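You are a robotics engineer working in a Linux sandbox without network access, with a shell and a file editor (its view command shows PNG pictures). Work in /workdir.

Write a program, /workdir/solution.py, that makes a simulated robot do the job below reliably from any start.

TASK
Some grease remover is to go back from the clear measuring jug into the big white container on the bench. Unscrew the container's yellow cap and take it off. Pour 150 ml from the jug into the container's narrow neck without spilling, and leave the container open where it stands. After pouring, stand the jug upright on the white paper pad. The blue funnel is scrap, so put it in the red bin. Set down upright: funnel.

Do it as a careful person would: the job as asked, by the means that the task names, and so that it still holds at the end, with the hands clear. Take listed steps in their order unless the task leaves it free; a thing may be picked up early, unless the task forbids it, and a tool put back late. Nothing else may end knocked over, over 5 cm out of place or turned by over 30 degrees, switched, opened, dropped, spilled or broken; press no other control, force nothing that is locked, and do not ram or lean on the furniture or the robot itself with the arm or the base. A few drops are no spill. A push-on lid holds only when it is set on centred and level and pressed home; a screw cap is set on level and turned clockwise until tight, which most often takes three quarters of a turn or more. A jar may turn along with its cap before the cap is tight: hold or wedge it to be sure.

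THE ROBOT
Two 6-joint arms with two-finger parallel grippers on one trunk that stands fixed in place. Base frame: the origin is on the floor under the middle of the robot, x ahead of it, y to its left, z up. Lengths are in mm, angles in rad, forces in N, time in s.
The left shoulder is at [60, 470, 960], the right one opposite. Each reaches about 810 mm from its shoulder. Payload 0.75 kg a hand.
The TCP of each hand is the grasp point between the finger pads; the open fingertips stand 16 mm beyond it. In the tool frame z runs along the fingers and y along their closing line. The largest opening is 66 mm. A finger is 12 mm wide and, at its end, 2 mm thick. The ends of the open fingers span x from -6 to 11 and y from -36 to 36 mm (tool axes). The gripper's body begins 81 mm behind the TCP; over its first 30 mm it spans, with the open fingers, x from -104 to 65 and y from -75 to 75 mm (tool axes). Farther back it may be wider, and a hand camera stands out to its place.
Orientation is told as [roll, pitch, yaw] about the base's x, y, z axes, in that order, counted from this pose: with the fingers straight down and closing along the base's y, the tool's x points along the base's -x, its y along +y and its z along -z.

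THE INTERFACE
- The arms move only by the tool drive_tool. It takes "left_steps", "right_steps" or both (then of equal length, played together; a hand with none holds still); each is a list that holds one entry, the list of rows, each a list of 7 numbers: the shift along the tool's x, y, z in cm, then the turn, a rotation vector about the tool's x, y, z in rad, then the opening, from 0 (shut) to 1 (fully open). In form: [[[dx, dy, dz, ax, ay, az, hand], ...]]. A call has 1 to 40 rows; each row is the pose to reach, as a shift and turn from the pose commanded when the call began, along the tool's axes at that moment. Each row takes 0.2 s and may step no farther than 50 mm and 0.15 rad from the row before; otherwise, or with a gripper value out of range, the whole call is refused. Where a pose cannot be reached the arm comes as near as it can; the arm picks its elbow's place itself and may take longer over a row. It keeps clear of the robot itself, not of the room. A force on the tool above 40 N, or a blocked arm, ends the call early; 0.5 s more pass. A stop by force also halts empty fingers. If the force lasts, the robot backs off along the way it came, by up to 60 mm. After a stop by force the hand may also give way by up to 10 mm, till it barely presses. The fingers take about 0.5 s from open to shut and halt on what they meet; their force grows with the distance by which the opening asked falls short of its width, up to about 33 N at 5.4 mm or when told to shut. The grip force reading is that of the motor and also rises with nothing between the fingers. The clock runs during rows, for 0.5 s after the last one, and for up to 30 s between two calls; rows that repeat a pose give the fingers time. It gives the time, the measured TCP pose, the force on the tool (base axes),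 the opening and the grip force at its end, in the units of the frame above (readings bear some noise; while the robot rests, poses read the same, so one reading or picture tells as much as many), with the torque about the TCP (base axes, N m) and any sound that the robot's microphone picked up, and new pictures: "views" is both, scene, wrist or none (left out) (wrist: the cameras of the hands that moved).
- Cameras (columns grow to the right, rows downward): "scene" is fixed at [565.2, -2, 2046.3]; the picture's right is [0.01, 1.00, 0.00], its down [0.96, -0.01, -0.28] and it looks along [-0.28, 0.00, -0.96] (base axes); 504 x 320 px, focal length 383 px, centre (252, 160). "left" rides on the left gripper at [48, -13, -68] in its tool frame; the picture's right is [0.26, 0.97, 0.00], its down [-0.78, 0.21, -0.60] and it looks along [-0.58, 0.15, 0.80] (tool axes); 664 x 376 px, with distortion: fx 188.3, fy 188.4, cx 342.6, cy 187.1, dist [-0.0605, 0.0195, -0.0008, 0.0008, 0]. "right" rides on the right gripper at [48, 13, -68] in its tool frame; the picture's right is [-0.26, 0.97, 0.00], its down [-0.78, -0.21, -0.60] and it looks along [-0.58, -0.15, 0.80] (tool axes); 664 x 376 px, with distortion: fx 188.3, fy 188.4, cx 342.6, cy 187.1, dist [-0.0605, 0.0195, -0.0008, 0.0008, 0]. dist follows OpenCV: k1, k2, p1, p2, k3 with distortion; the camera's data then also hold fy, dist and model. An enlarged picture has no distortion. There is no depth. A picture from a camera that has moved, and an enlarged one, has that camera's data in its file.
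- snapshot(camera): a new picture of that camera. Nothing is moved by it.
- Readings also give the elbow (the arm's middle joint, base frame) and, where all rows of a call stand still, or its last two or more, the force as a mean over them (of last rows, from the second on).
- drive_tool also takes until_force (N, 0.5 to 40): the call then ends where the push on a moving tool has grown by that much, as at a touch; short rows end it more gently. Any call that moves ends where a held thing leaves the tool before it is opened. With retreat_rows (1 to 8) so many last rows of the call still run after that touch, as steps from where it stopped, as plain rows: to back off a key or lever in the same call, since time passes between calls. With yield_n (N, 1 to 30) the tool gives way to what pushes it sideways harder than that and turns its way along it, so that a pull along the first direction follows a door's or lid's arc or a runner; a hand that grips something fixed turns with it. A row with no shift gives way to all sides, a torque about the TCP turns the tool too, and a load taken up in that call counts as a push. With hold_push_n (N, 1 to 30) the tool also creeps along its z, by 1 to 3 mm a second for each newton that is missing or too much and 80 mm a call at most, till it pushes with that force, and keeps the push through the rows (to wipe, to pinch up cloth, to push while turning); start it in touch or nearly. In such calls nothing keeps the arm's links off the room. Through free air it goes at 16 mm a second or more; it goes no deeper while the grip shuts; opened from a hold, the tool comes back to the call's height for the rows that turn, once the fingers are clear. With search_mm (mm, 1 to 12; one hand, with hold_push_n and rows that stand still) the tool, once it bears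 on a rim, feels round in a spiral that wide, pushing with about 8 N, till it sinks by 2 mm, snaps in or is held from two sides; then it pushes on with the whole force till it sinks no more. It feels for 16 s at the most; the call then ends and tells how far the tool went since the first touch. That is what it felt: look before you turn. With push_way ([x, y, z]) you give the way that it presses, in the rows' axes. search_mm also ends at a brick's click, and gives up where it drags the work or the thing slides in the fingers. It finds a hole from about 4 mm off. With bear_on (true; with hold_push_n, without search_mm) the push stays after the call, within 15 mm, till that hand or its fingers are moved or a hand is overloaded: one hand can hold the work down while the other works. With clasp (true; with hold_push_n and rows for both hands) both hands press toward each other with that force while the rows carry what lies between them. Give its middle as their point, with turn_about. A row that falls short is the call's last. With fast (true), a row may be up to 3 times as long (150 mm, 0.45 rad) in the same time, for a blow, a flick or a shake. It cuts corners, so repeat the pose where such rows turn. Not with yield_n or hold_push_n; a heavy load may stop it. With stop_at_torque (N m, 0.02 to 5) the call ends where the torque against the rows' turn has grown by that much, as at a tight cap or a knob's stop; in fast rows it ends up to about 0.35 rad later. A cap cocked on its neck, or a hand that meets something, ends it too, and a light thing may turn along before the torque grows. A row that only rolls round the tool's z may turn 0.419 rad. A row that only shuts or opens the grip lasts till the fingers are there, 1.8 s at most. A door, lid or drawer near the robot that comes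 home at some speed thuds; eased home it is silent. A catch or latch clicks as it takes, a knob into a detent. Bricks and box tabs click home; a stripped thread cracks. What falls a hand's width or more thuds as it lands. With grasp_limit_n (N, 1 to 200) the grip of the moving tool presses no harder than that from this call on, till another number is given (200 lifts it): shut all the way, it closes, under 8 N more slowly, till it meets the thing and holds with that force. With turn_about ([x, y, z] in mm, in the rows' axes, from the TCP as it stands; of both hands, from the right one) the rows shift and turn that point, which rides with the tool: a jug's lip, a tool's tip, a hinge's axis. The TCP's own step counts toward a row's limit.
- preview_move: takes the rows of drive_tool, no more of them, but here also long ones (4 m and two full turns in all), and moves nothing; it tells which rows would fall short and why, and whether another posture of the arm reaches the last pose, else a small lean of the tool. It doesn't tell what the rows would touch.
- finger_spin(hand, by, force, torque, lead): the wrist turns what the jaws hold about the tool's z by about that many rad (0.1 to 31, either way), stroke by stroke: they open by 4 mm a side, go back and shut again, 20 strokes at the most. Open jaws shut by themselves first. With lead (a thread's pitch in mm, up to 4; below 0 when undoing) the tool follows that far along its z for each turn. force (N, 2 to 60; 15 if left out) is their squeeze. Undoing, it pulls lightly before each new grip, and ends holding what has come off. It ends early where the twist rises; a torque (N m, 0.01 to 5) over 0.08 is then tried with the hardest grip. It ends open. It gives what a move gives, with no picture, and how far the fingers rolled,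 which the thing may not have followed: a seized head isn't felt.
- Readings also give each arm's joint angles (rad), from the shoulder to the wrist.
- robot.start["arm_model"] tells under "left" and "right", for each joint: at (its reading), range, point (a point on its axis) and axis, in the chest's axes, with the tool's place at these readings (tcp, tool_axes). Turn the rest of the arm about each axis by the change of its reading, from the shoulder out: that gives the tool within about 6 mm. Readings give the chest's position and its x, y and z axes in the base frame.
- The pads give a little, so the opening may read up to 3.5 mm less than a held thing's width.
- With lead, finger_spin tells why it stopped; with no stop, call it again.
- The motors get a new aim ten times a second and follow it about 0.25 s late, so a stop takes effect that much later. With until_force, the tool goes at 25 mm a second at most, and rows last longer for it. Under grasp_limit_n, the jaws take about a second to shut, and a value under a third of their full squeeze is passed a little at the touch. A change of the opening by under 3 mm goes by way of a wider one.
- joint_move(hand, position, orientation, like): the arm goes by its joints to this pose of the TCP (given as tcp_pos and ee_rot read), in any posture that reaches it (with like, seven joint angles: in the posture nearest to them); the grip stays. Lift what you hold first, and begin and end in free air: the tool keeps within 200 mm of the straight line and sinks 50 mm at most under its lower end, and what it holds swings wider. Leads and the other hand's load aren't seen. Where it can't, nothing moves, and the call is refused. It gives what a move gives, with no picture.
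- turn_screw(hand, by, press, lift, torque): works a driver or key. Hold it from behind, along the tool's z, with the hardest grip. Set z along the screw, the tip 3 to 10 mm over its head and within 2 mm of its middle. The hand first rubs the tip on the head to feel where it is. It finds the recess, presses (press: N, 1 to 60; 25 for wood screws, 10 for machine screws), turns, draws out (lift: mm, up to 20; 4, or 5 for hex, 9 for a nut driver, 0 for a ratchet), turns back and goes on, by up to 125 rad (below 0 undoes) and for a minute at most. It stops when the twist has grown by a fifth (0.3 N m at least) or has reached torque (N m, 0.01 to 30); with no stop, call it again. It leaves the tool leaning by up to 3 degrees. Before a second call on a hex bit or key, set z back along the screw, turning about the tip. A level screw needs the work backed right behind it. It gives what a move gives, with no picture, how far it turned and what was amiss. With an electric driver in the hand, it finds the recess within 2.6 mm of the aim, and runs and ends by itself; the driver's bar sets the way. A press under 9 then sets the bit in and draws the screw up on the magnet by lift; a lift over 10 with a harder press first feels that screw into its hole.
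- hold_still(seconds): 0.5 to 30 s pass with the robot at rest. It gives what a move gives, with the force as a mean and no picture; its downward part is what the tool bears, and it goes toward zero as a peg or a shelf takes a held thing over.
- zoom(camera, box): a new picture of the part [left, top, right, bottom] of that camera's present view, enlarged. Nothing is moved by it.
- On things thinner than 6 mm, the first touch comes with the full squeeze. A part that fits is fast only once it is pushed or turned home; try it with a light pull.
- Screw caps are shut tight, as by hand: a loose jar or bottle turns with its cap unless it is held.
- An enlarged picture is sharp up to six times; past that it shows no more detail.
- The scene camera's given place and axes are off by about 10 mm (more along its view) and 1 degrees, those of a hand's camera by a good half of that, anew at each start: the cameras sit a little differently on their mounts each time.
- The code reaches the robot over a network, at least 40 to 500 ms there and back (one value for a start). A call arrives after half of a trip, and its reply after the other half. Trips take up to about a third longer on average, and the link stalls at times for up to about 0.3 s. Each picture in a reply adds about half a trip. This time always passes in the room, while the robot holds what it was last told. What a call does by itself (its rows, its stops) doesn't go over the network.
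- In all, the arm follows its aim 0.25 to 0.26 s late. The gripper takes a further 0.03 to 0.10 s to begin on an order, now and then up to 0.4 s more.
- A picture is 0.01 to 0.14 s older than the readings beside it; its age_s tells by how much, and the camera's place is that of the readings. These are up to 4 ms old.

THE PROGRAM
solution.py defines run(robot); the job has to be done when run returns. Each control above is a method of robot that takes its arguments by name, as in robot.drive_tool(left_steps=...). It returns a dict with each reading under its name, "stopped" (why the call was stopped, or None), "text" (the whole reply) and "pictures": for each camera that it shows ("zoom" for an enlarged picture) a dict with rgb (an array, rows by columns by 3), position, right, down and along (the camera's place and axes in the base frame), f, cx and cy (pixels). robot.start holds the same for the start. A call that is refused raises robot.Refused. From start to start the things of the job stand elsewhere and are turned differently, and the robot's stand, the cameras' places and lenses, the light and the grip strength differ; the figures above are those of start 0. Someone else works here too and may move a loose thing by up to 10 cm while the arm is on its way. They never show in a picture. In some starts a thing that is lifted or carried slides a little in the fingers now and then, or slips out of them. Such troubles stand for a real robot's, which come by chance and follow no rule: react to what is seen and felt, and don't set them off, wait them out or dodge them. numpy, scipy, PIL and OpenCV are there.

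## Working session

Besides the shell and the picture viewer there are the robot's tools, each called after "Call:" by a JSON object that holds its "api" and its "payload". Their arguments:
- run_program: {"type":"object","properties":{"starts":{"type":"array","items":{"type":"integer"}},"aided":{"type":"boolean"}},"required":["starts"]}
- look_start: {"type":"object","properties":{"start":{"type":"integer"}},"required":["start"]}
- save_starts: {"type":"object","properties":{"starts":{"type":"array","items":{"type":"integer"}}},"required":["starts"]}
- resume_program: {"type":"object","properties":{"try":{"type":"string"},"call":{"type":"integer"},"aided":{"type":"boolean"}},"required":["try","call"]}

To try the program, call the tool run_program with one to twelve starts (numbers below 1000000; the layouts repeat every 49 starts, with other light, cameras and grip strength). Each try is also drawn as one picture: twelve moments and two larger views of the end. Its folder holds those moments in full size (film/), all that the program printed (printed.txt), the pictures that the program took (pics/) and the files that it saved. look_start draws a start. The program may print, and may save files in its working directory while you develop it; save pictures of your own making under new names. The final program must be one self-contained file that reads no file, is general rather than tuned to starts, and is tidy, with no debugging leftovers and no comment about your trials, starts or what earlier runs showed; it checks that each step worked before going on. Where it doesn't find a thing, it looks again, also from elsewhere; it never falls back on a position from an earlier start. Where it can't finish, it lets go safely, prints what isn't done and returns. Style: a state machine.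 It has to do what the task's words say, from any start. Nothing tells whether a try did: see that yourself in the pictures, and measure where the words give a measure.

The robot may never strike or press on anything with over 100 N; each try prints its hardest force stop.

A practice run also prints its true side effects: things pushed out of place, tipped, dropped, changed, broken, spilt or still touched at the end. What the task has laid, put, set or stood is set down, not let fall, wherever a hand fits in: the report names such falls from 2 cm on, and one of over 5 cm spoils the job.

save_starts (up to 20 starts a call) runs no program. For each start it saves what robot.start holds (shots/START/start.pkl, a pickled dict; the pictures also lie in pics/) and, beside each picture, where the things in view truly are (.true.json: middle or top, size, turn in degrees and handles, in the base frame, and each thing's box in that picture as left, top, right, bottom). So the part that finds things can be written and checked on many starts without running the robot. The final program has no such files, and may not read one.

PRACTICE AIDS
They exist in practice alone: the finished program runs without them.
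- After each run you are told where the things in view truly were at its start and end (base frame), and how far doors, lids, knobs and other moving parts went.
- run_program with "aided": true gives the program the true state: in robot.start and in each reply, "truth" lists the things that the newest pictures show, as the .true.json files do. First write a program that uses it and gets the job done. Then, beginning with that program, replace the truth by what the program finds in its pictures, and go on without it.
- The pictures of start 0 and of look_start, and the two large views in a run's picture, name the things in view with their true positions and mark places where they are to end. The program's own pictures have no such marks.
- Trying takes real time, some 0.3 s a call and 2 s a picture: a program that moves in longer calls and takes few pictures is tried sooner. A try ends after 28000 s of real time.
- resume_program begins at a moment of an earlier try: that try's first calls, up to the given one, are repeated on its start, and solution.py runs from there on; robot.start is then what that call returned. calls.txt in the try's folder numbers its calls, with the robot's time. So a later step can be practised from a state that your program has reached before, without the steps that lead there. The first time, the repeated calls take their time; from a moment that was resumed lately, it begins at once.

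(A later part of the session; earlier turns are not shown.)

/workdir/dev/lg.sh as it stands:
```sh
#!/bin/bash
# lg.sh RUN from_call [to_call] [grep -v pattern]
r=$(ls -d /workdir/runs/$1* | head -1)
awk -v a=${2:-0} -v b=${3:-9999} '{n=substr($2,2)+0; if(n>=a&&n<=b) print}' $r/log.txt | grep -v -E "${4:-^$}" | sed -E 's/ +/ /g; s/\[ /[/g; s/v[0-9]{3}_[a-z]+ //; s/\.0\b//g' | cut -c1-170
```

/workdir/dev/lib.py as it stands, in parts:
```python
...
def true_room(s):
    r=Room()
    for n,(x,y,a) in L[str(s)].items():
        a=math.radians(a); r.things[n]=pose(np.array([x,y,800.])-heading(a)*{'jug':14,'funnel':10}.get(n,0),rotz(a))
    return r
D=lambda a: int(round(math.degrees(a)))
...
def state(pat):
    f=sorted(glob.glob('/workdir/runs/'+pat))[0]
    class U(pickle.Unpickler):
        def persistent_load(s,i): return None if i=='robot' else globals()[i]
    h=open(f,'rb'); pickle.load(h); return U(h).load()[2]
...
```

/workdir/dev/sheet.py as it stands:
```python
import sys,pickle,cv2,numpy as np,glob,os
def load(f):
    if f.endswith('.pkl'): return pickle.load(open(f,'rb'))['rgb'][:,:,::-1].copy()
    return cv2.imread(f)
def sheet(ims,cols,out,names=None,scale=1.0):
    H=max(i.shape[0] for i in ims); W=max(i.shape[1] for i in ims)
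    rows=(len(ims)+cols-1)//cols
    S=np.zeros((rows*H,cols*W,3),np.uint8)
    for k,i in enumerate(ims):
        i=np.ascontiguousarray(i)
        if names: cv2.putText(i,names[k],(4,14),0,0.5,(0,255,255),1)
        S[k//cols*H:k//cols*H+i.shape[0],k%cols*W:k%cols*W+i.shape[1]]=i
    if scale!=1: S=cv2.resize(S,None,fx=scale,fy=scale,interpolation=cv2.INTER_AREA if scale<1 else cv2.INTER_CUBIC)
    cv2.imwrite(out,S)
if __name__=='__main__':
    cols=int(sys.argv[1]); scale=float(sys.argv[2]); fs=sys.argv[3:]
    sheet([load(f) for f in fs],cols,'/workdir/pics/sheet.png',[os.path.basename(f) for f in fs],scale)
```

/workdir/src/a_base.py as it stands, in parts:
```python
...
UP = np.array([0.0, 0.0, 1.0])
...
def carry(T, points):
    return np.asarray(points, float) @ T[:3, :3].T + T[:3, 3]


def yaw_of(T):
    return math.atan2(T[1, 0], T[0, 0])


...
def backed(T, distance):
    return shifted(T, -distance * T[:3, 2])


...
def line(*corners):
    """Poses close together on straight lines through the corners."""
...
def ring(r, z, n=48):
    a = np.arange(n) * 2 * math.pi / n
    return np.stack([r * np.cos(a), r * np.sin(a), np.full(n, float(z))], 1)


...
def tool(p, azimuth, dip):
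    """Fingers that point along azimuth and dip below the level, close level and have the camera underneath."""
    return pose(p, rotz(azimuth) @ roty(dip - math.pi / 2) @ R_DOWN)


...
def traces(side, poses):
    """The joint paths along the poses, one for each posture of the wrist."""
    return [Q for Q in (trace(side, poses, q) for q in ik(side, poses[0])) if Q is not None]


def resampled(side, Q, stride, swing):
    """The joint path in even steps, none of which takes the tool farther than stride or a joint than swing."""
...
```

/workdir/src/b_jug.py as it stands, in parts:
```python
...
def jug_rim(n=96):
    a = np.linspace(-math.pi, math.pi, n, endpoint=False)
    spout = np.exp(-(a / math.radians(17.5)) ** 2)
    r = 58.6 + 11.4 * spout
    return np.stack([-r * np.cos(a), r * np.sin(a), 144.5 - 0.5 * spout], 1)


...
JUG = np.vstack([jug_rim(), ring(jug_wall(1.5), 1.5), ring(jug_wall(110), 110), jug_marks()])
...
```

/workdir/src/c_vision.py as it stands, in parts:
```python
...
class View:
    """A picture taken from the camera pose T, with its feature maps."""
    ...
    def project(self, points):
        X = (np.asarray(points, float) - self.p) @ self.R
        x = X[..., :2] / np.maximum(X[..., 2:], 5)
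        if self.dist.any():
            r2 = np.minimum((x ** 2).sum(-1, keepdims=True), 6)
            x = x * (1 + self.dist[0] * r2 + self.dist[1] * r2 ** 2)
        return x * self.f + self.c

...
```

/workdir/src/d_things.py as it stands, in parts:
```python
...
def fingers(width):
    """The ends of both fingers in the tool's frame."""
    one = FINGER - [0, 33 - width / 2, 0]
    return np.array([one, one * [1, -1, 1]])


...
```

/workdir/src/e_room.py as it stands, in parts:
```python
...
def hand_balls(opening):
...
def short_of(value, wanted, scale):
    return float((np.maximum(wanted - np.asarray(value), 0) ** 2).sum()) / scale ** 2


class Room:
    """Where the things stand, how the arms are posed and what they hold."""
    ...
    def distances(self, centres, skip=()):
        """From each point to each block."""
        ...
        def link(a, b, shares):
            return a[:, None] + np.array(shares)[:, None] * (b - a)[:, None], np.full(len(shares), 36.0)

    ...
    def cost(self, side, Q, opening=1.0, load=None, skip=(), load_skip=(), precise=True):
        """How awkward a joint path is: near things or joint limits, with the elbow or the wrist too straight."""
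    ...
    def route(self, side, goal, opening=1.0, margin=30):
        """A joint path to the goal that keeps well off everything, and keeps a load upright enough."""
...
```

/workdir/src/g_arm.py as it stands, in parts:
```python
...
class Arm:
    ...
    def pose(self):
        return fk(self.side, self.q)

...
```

```bash
cd /workdir; for r in 026_start2 028_start0 028_start3 028_start6 028_start12 028_start15 028_start27 029_start3 029_start12 029_start15 030_start3 030_start6 030_start12 030_start15 030_start30; do echo == $r; grep -E "gauge|SETBACK|grip right" runs/$r/log.txt | sed -E 's/ +/ /g; s/\[ /[/g' | cut -c1-150 | head -9; done; grep -n "def peek" -A6 solution.py
```

```text
== 026_start2
 161.0 #91 gauge 0.52 ml 301.3 d [-7.45 13.78 6.51] (316 -220 807 y-92 t2.5) v091_gauge jug=[309.0, -240.0, 872.0] y-90.0 t0
 164.1 #93 gauge 0.42 ml 334.1 d [-0.7 0.8 -1.46] (319 -220 805 y-93 t4.5) v093_gauge jug=[309.0, -240.0, 872.0] y-90.0 t0
 172.0 #96 grip right [310. -318. 895.] err [0.4 0.9 -1.2] 1.3deg w 8.2 F [-4.1, -5.7, 9.7] bend 2.57
 246.9 #151 grip right [427. 3. 1230.] err [-0.3 -1.1 2.1] 1.3deg w 7.9 F [2.8, 5.0, -4.5] bend 1.26
 295.8 #181 grip right [539. -387. 895.] err [1.3 -2.5 7.9] 1.8deg w 33.3 F [-4.9, -1.7, 6.5] bend 2.13
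 295.8 #181 SETBACK the right arm can't reach that far
== 028_start0
 41.4 #22 SETBACK enough
== 028_start3
 46.6 #31 SETBACK enough
== 028_start6
 44.9 #24 SETBACK enough
== 028_start12
 43.9 #25 SETBACK enough
== 028_start15
 39.4 #22 SETBACK enough
== 028_start27
 39.0 #24 SETBACK enough
== 029_start3
== 029_start12
 55.1 #32 SETBACK the funnel does not show in the hand
 61.9 #38 SETBACK no way to put the funnel in the bin
== 029_start15
 19.8 #10 SETBACK the funnel is not where it was
 62.5 #31 SETBACK the funnel does not show in the hand
== 030_start3
 29.6 #18 grip right [409. -199. 927.] err [1.4 -1.5 -3.8] 0.3deg w 21.7 F [-3.5, -2.5, 2.2] bend 1.33
 43.5 #21 grip right [363. -371. 930.] err [0.8 -0.1 -0.9] 0.7deg w 46.0 F [3.3, 1.3, 1.4] bend 1.88
 66.6 #32 gauge 0.30 ml 324.9 d [-3.24 27.06 -22.76] (421 -285 777 y-113 t2.2) v032_gauge jug=[393.0, -303.0, 872.0] y-113.0 t0
 66.6 #32 SETBACK the jug is not where it was
 87.4 #41 SETBACK the right arm did not get through: None
 106.7 #51 gauge 0.27 ml 297.8 d [-6.43 27.92 -15.14] (418 -284 785 y-116 t2.2) v051_gauge jug=[393.0, -303.0, 872.0] y-113.0 t0
 106.7 #51 SETBACK the jug is not where it was
== 030_start6
 19.9 #11 gauge 0.61 ml 304.3 d [2.23 -1.99 11.69] (290 -236 812 y6 t3.8) v011_gauge jug=[305.0, -243.0, 872.0] y7.0 t0
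 23.3 #13 gauge 0.55 ml 304.2 d [-0.61 -0.08 0.17] (290 -236 812 y7 t3.6) v013_gauge jug=[305.0, -243.0, 872.0] y7.0 t0
 30.8 #17 grip right [390. -225. 902.] err [1.2 1. 0.5] 0.6deg w 4.8 F [2.7, -0.7, 5.4] bend 1.88
 30.8 #17 SETBACK the right hand does not have the jug
 32.3 #18 grip right [390. -225. 901.] err [1.3 0.9 -1.1] 0.6deg w 28.8 F [3.8, 0.6, 3.2] bend 1.88
 56.7 #30 gauge 0.58 ml 303.5 d [2.83 -2.64 11.62] (291 -237 812 y8 t3.6) v030_gauge jug=[305.0, -243.0, 872.0] y8.0 t0
 59.9 #32 gauge 0.49 ml 309.7 d [-1.63 0.23 0.2 ] (287 -237 812 y8 t4.2) v032_gauge jug=[305.0, -243.0, 872.0] y8.0 t0
 66.6 #35 grip right [387. -222. 898.] err [-1.1 2.7 -1.9] 0.3deg w 4.0 F [-0.3, 0.0, 5.4] bend 1.86
 66.6 #35 SETBACK the right hand does not have the jug
== 030_start12
 26.2 #17 grip right [357. -360. 930.] err [0.9 0.1 0.2] 0.5deg w 21.8 F [-1.3, -3.5, 4.0] bend 1.86
 31.0 #19 grip right [414. -335. 932.] err [1.6 -1.1 1.3] 0.8deg w 45.8 F [0.7, -1.9, 0.6] bend 1.60
 53.4 #30 gauge 0.47 ml 304.7 d [8.91 -35.56 -0.36] (365 -278 800 y-40 t0.3) v030_gauge jug=[363.0, -282.0, 872.0] y-46.0 t0
 57.1 #32 gauge 0.56 ml 303.2 d [1.75 0.32 1.76] (368 -277 801 y-40 t1.3) v032_gauge jug=[363.0, -282.0, 872.0] y-46.0 t0
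 64.7 #36 grip right [444. -337. 895.] err [1.7 1.1 0.8] 1.0deg w 4.2 F [-8.8, -1.0, 4.7] bend 2.26
 64.7 #36 SETBACK the right hand does not have the jug
 66.1 #37 grip right [444. -338. 895.] err [1.7 1. 0.4] 0.6deg w 28.4 F [-6.4, -0.3, 3.5] bend 2.26
 88.3 #48 gauge 0.31 ml 398.9 d [9.82 -34.97 9.27] (366 -283 809 y-45 t2.9) v048_gauge jug=[365.0, -285.0, 872.0] y-45.0 t0
 88.3 #48 SETBACK the jug is not where it was
== 030_start15
 34.3 #18 grip right [373. -170. 927.] err [-0.7 1.7 -1.8] 0.5deg w 21.8 F [3.0, 2.2, 5.2] bend 1.41
 47.8 #21 grip right [354. -345. 930.] err [0.8 0.3 1.1] 0.6deg w 45.8 F [1.9, 1.3, 0.1] bend 1.86
 72.8 #32 gauge 0.41 ml 345.2 d [-10.71 3.78 -5.11] (394 -258 795 y-111 t2.4) v032_gauge jug=[375.0, -273.0, 872.0] y-112.0 t0
 77.0 #34 gauge 0.46 ml 356.3 d [-10.41 1.24 10.53] (383 -255 805 y-110 t1.6) v034_gauge jug=[375.0, -273.0, 872.0] y-112.0 t0
 79.7 #36 gauge 0.47 ml 415.2 d [-0.59 -1.78 -0.35] (384 -256 805 y-112 t2.3) v036_gauge jug=[375.0, -273.0, 872.0] y-112.0 t0
 89.0 #40 grip right [346. -349. 896.] err [0.2 -1.8 0.7] 0.9deg w 6.1 F [-0.5, 2.5, 4.8] bend 2.38
 96.5 #42 SETBACK the right hand does not have the jug
 98.2 #43 grip right [638. -364. 968.] err [1.1 4.8 -2.9] 1.7deg w 33.3 F [-8.5, -0.4, 0.6] bend 1.73
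 103.4 #54 SETBACK no way to take the jug
== 030_start30
 51.2 #25 SETBACK the jug was not found
 99.7 #48 SETBACK the jug was not found
 149.0 #71 SETBACK the jug was not found
986:def peek(T):
987-    """A pose behind a level grasp, pitched down so that the camera has the whole jug in view."""
988-    return tool(backed(T, 75)[:3, 3] + UP * 10, math.atan2(T[1, 2], T[0, 2]), 0.8)
989-
990-
991-def handle_grasps(room):
992-    """Grasps on the jug's handle from the side on which the scale is."""
```

```bash
cd /workdir; python3 dev/sheet.py 4 0.55 $(ls runs/030_start{6,12,15}/v*gauge.jpg | head -12); ls runs/030_start{6,12,15}/v*gauge.jpg | head -12
```

```text
runs/030_start12/v030_gauge.jpg
runs/030_start12/v032_gauge.jpg
runs/030_start12/v048_gauge.jpg
runs/030_start12/v058_gauge.jpg
runs/030_start12/v060_gauge.jpg
runs/030_start15/v032_gauge.jpg
runs/030_start15/v034_gauge.jpg
runs/030_start15/v036_gauge.jpg
runs/030_start6/v011_gauge.jpg
runs/030_start6/v013_gauge.jpg
runs/030_start6/v030_gauge.jpg
runs/030_start6/v032_gauge.jpg
```

View /workdir/pics/sheet.png

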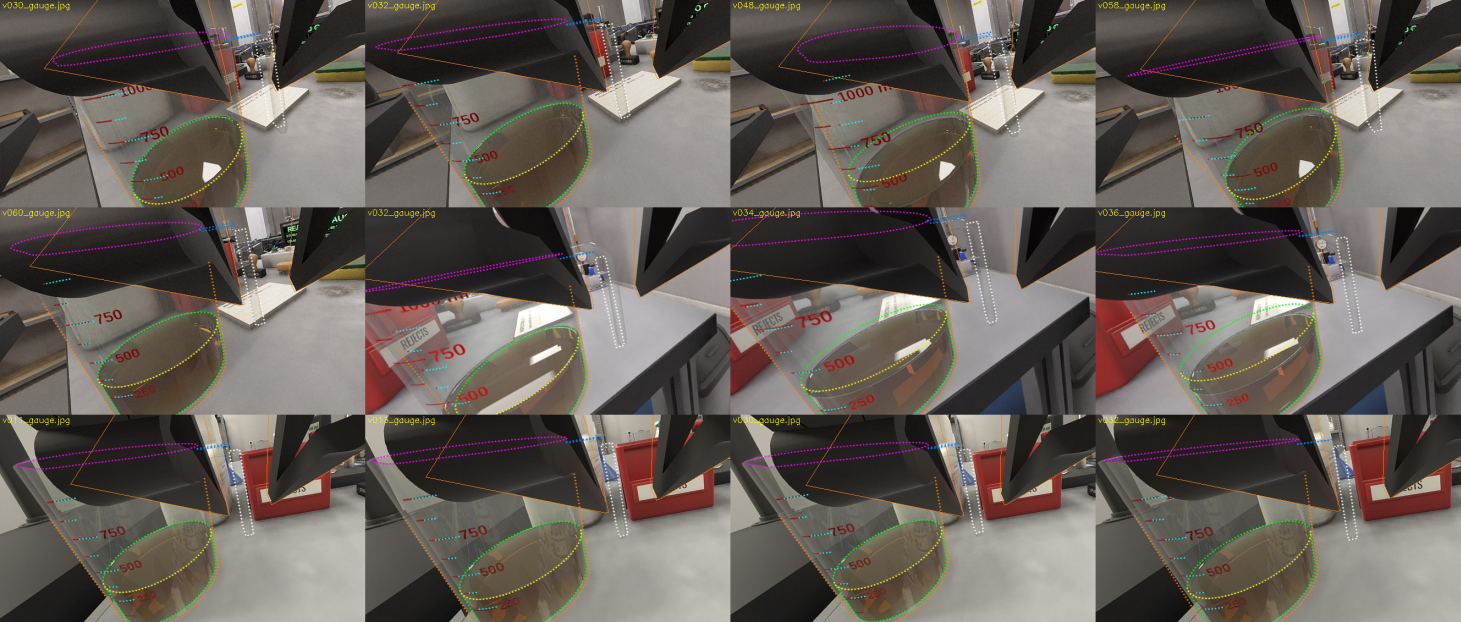

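```bash
cd /workdir; cat > dev/tv.py <<'E'
exec(open('/workdir/dev/lib.py').read())
job=state('030_start6/state_0*'); 
eyes=job.eyes
def framing(V):
    v=View(eyes.lenses['right'],V@eyes.mounts['right'],eyes.gains['right'])
    out=[]
    tip=v.project(carry(V,fingers(44)[:,:4].reshape(-1,3)))[:,1]
    rim=v.project(jug_rim())[:,1]; foot=v.project(ring(50,1))[:,1]
    return 'tip %.0f rim %.0f..%.0f foot %.0f..%.0f  cols %s'%(tip.min(),rim.max(),rim.min(),foot.max(),foot.min(),v.project(JUG)[:,0][[0,48]].round())
for p,dip in (([75,-125,235],1.0),([85,-105,185],0.85),([85,-100,175],0.8),([85,-120,180],0.75),([85,-90,195],0.95),([85,-140,170],0.65),([85,-110,200],0.85)):
    V=tool(p,math.pi/2,dip); print(p,dip,framing(V))
    row=[]
    for s in range(39):
        r=true_room(s); J=r.things['jug']; c=[]
        for d in np.radians([10,18,26]):
            grip=tool([96,3,92],math.pi/2,d)
            for Q in traces('right',line(J@V,backed(J@grip,60),J@grip)):
                c.append(r.cost('right',Q,0.65,skip=('handle',),precise=False)+short_of(abs(Q[-1,4]),0.4,0.2))
        row.append(min(c,default=math.inf))
    print('   ',' '.join('%.0f'%c if c<99 else '-' for c in row))
print('   ',[D(yaw_of(true_room(s).things['jug'])) for s in range(39)])
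E
python3 dev/tv.py
```

```text
[75, -125, 235] 1.0 tip 138 rim 161..97 foot 86..18  cols [365. 474.]
    9 - 10 - 11 9 9 11 - 9 9 9 - - - - 9 9 9 10 10 - - - 11 9 9 - - 11 - - - - 9 - - - 9
[85, -105, 185] 0.85 tip 138 rim 168..109 foot 71..-18  cols [379. 511.]
    10 - 10 - 11 9 9 11 - 9 9 9 - - - - 9 9 9 11 10 - - - 11 9 10 - - 11 - - - - 9 - - - 9
[85, -100, 175] 0.8 tip 138 rim 168..114 foot 65..-33  cols [380. 518.]
    9 - 10 - 11 9 9 11 - 9 9 9 - - - - 9 9 9 11 10 - - - 11 9 9 - - 11 - - - - 9 - - - 9
[85, -120, 180] 0.75 tip 138 rim 162..116 foot 63..-24  cols [377. 501.]
    10 - 10 - 11 9 9 11 - 9 9 9 - - - - 9 9 9 11 10 - - - 11 9 9 - - 12 - - - - 9 - - - 9
[85, -90, 195] 0.95 tip 138 rim 168..92 foot 75..-16  cols [378. 518.]
    9 - 10 - 11 9 9 11 - 9 9 9 - - - - 9 9 9 11 10 - - - 11 9 10 - - 11 - - - - 9 - - - 9
[85, -140, 170] 0.65 tip 138 rim 159..126 foot 59..-19  cols [377. 491.]
    13 - 10 - 11 9 9 11 - 9 9 9 - - - - 9 9 9 18 10 - - - 11 9 9 - - - - - - - 9 - - - 9
[85, -110, 200] 0.85 tip 138 rim 158..96 foot 65..-23  cols [376. 502.]
    10 - 10 - 11 9 9 11 - 9 9 9 - - - - 9 9 9 11 10 - - - 11 9 10 - - 11 - - - - 9 - - - 9
    [-72, 91, -90, 81, -90, -84, 7, -108, -90, 21, 20, -48, -85, -100, 147, 98, 0, -90, -2, -94, -90, 126, 85, 108, -90, -90, -50, -85, 166, -85, -179, -170, 143, 88, 13, 103, -82, 157, -9]
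```

```bash
cd /workdir; cat > dev/tv2.py <<'E'
exec(open('/workdir/dev/lib.py').read())
r=Room(); r.things['jug']=pose([0,0,800])
for x in (96,97,100):
 for o in (0.5,0.6,0.7):
  for d in (10,26):
    g=r.things['jug']@tool([x,3,92],math.pi/2,math.radians(d)); b=hand_balls(o); c=carry(g,b[:,:3]); dist=r.distances(c,('handle','stand','bench','equipment')).min(1)-b[:,3]
    k=dist.argmin(); print(x,o,d,dist.min().round(1),b[k].round(0))
E
python3 dev/tv2.py
```

```text
96 0.5 10 5.3 [-16.  28. -42.  12.]
96 0.5 26 2.0 [-16.  28. -42.  12.]
96 0.6 10 2.4 [-16.  32. -42.  12.]
96 0.6 26 -1.1 [-16.  32. -42.  12.]
96 0.7 10 -0.5 [-12.  31. -20.   8.]
96 0.7 26 -4.1 [-16.  35. -42.  12.]
97 0.5 10 6.2 [-16.  28. -42.  12.]
97 0.5 26 2.9 [-16.  28. -42.  12.]
97 0.6 10 3.3 [-16.  32. -42.  12.]
97 0.6 26 -0.1 [-16.  32. -42.  12.]
97 0.7 10 0.4 [-16.  35. -42.  12.]
97 0.7 26 -3.2 [-16.  35. -42.  12.]
100 0.5 10 8.9 [-16.  28. -42.  12.]
100 0.5 26 5.1 [-23.  64. -90.  14.]
100 0.6 10 5.9 [-16.  32. -42.  12.]
100 0.6 26 2.6 [-16.  32. -42.  12.]
100 0.7 10 3.0 [-16.  35. -42.  12.]
100 0.7 26 -0.4 [-16.  35. -42.  12.]
```

```bash
cd /workdir; sed -i 's/tool(\[96,3,92\]/tool([98,3,92]/; s/Q,0.65,/Q,0.5,/' dev/tv.py; sed -i "s/for p,dip in (/for p,dip in (([98,-70,110],0.3),/" dev/tv.py; python3 dev/tv.py
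```

```text
[98, -70, 110] 0.3 tip 138 rim 201..146 foot -6..-424  cols [402. 571.]
    3 - 3 - 3 2 2 3 - 2 2 2 - - - - 2 2 2 4 3 - - - 3 2 2 - - 4 - - - - 2 - - - 2
[75, -125, 235] 1.0 tip 138 rim 161..97 foot 86..18  cols [365. 474.]
    3 - 3 - 3 2 2 3 - 2 2 3 - - - - 2 2 2 4 3 - - - 3 2 3 - - 5 - - - - 2 - - - 2
[85, -105, 185] 0.85 tip 138 rim 168..109 foot 71..-18  cols [379. 511.]
    3 - 3 - 3 2 2 3 - 2 2 3 - - - - 2 2 2 4 3 - - - 3 2 3 - - 5 - - - - 2 - - - 2
[85, -100, 175] 0.8 tip 138 rim 168..114 foot 65..-33  cols [380. 518.]
    3 - 3 - 3 2 2 3 - 2 2 2 - - - - 2 2 2 4 3 - - - 3 2 3 - - 5 - - - - 2 - - - 2
[85, -120, 180] 0.75 tip 138 rim 162..116 foot 63..-24  cols [377. 501.]
    3 - 3 - 3 2 2 3 - 2 2 2 - - - - 2 2 2 4 3 - - - 3 2 2 - - 5 - - - - 2 - - - 2
[85, -90, 195] 0.95 tip 138 rim 168..92 foot 75..-16  cols [378. 518.]
    3 - 3 - 3 2 2 3 - 2 2 3 - - - - 2 2 2 4 3 - - - 3 2 3 - - 5 - - - - 2 - - - 2
[85, -140, 170] 0.65 tip 138 rim 159..126 foot 59..-19  cols [377. 491.]
    4 - 3 - 3 2 2 3 - 2 2 2 - - - - 2 2 2 11 3 - - - 3 2 2 - - - - - - - 2 - - - 2
[85, -110, 200] 0.85 tip 138 rim 158..96 foot 65..-23  cols [376. 502.]
    3 - 3 - 3 2 2 3 - 2 2 3 - - - - 2 2 2 4 3 - - - 3 2 3 - - 5 - - - - 2 - - - 2
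    [-72, 91, -90, 81, -90, -84, 7, -108, -90, 21, 20, -48, -85, -100, 147, 98, 0, -90, -2, -94, -90, 126, 85, 108, -90, -90, -50, -85, 166, -85, -179, -170, 143, 88, 13, 103, -82, 157, -9]
```

```bash
cd /workdir; dev/lg.sh 030_start3 32 43 examine; sed -n 33,44p runs/030_start3/calls.txt | cut -c1-260; ls runs/030_start3 | head -40 | tr '\n' ' '
```

```text
 66.6 #32 gauge 0.30 ml 324.9 d [-3.24 27.06 -22.76] (421 -285 777 y-113 t2.2) jug=[393, -303, 872] y-113 t0
 66.6 #32 SETBACK the jug is not where it was
 66.6 #32 STATE survey cpu 19 real 187
 77.2 #34 mv right [247. -627. 1150.] err [-0.6 1.9 -4.2] 1.2deg w 32.7 F [-5.5, 5.8, -11.7] bend 1.52
 77.2 #40 STATE choose cpu 25 real 219
 77.2 #40 STATE take_jug cpu 25 real 219
 87.4 #41 SETBACK the right arm did not get through: None
 87.4 #41 STATE survey cpu 25 real 222
 90.1 #42 mv right [249. -629. 1156.] err [1.3 -0.5 0.9] 0.2deg w 32.7 F [-6, 5.9, -11.1] bend 1.50
33 76.0 s drive_tool
34 77.2 s drive_tool
35 77.3 s snapshot
36 77.7 s zoom
37 79.5 s zoom
38 81.7 s zoom
39 82.3 s zoom
40 83.3 s zoom
41 87.4 s drive_tool
42 90.1 s drive_tool
43 90.3 s snapshot
44 90.6 s zoom
calls.txt film film.png log.txt pics printed.txt solution.py state_000_survey.pkl state_010_choose.pkl state_010_swivel_jug.pkl state_010_take_jug.pkl state_020_survey.pkl state_029_choose.pkl state_029_take_jug.pkl state_032_survey.pkl state_040_choose.pkl state_040_take_jug.pkl state_041_survey.pkl state_048_choose.pkl state_048_take_jug.pkl v004_container.jpg v004_container.pk v005_jug.jpg v005_jug.pk v006_pad.jpg v006_pad.pk v007_pad.jpg v007_pad.pk v008_funnel.jpg v008_funnel.pk v010_bin.jpg v010_bin.pk v012_rjug.jpg v012_rjug.pk v015_rjug.jpg v015_rjug.pk v025_container.jpg v025_container.pk v026_jug.jpg v026_jug.pk 
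```

```bash
cd /workdir; cat > dev/t1.py <<'E'
exec(open('/workdir/dev/lib.py').read())
np.set_printoptions(precision=2)
def peek(T): return tool(backed(T, 75)[:3, 3] + UP * 10, math.atan2(T[1, 2], T[0, 2]), 0.8)
a=state('030_start3/state_040_take*'); b=state('030_start3/state_041*')
print('before',a.room.joints['right'],'after',b.room.joints['right'], b.link.readings['right_joint angles']); print(b.link.readings['text'][:900])
r=a.room; J=r.things['jug']
for dip in np.radians([10,18,26]):
    grip=tool([97,3,92],math.pi/2,dip)
    for Q in traces('right',line(peek(J@grip),J@grip)):
        c=r.cost('right',Q,.5,skip=('handle',))
        if c<99:
            P_=resampled('right',r.route('right',Q[0],.5),36,.11); print(D(dip),c,len(P_)); print(P_[::2])
            break
    else: continue
    break
E
python3 dev/t1.py
```

```text
before [-0.71 -0.45  1.71  0.01  1.7   0.  ] after [-0.55 -1.01  1.87  0.21  1.22 -0.32] [-0.545, -1.009, 0.0, 1.871, 0.213, 1.215, -0.319]
clock: 87.4
left_tcp_pos: [245.9, 629.9, 1154.0]
left_ee_rot: [-0.012, -0.194, 0.703]
left_ft_force: [0.5, 0.5, 0.0]
left_wrist_torque: [0.0, -0.01, 0.01]
left_width: 66.1
left_finger_force: 0.1
left_joint angles: [-0.724, -0.454, 0.0, 1.703, 0.017, 1.698, -0.019]
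left_elbow: [2.0, 418.1, 1256.1]
right_tcp_pos: [232.3, -528.0, 1271.8]
right_ee_rot: [-0.251, -1.067, -0.033]
right_ft_force: [1.6, -1.7, 11.6]
right_wrist_torque: [0.2, 0.35, 0.06]
right_width: 32.7
right_finger_force: 0.1
right_joint angles: [-0.545, -1.009, 0.0, 1.871, 0.213, 1.215, -0.319]
right_elbow: [-130.0, -355.0, 1170.2]
right hand out of reach, approached as far as the arm can: row 10 (row 10: the arm can't take that pose from this posture; short by 6.0 mm and 0.035 rad)
right joints allow a turn about the tool's z of: [3.84, -2.793]
chest position: [0.2, 0.1, 959.8]
chest axes: [[1.0, 0.0, 0.0], [0.0, 1.0, 0.0], [0
10 5.858381539657239 20
[[-0.71 -0.45  1.71  0.01  1.7   0.  ]
 [-0.49 -0.5   1.83 -0.09  1.61  0.21]
 [-0.27 -0.54  1.95 -0.19  1.52  0.41]
 [-0.05 -0.59  2.06 -0.29  1.43  0.62]
 [ 0.17 -0.64  2.18 -0.39  1.34  0.83]
 [ 0.39 -0.68  2.3  -0.49  1.24  1.03]
 [ 0.58 -0.69  2.4  -0.6   1.15  1.24]
 [ 0.66 -0.56  2.45 -0.73  1.07  1.46]
 [ 0.74 -0.43  2.5  -0.86  0.99  1.68]
 [ 0.82 -0.3   2.55 -0.99  0.91  1.9 ]]
```

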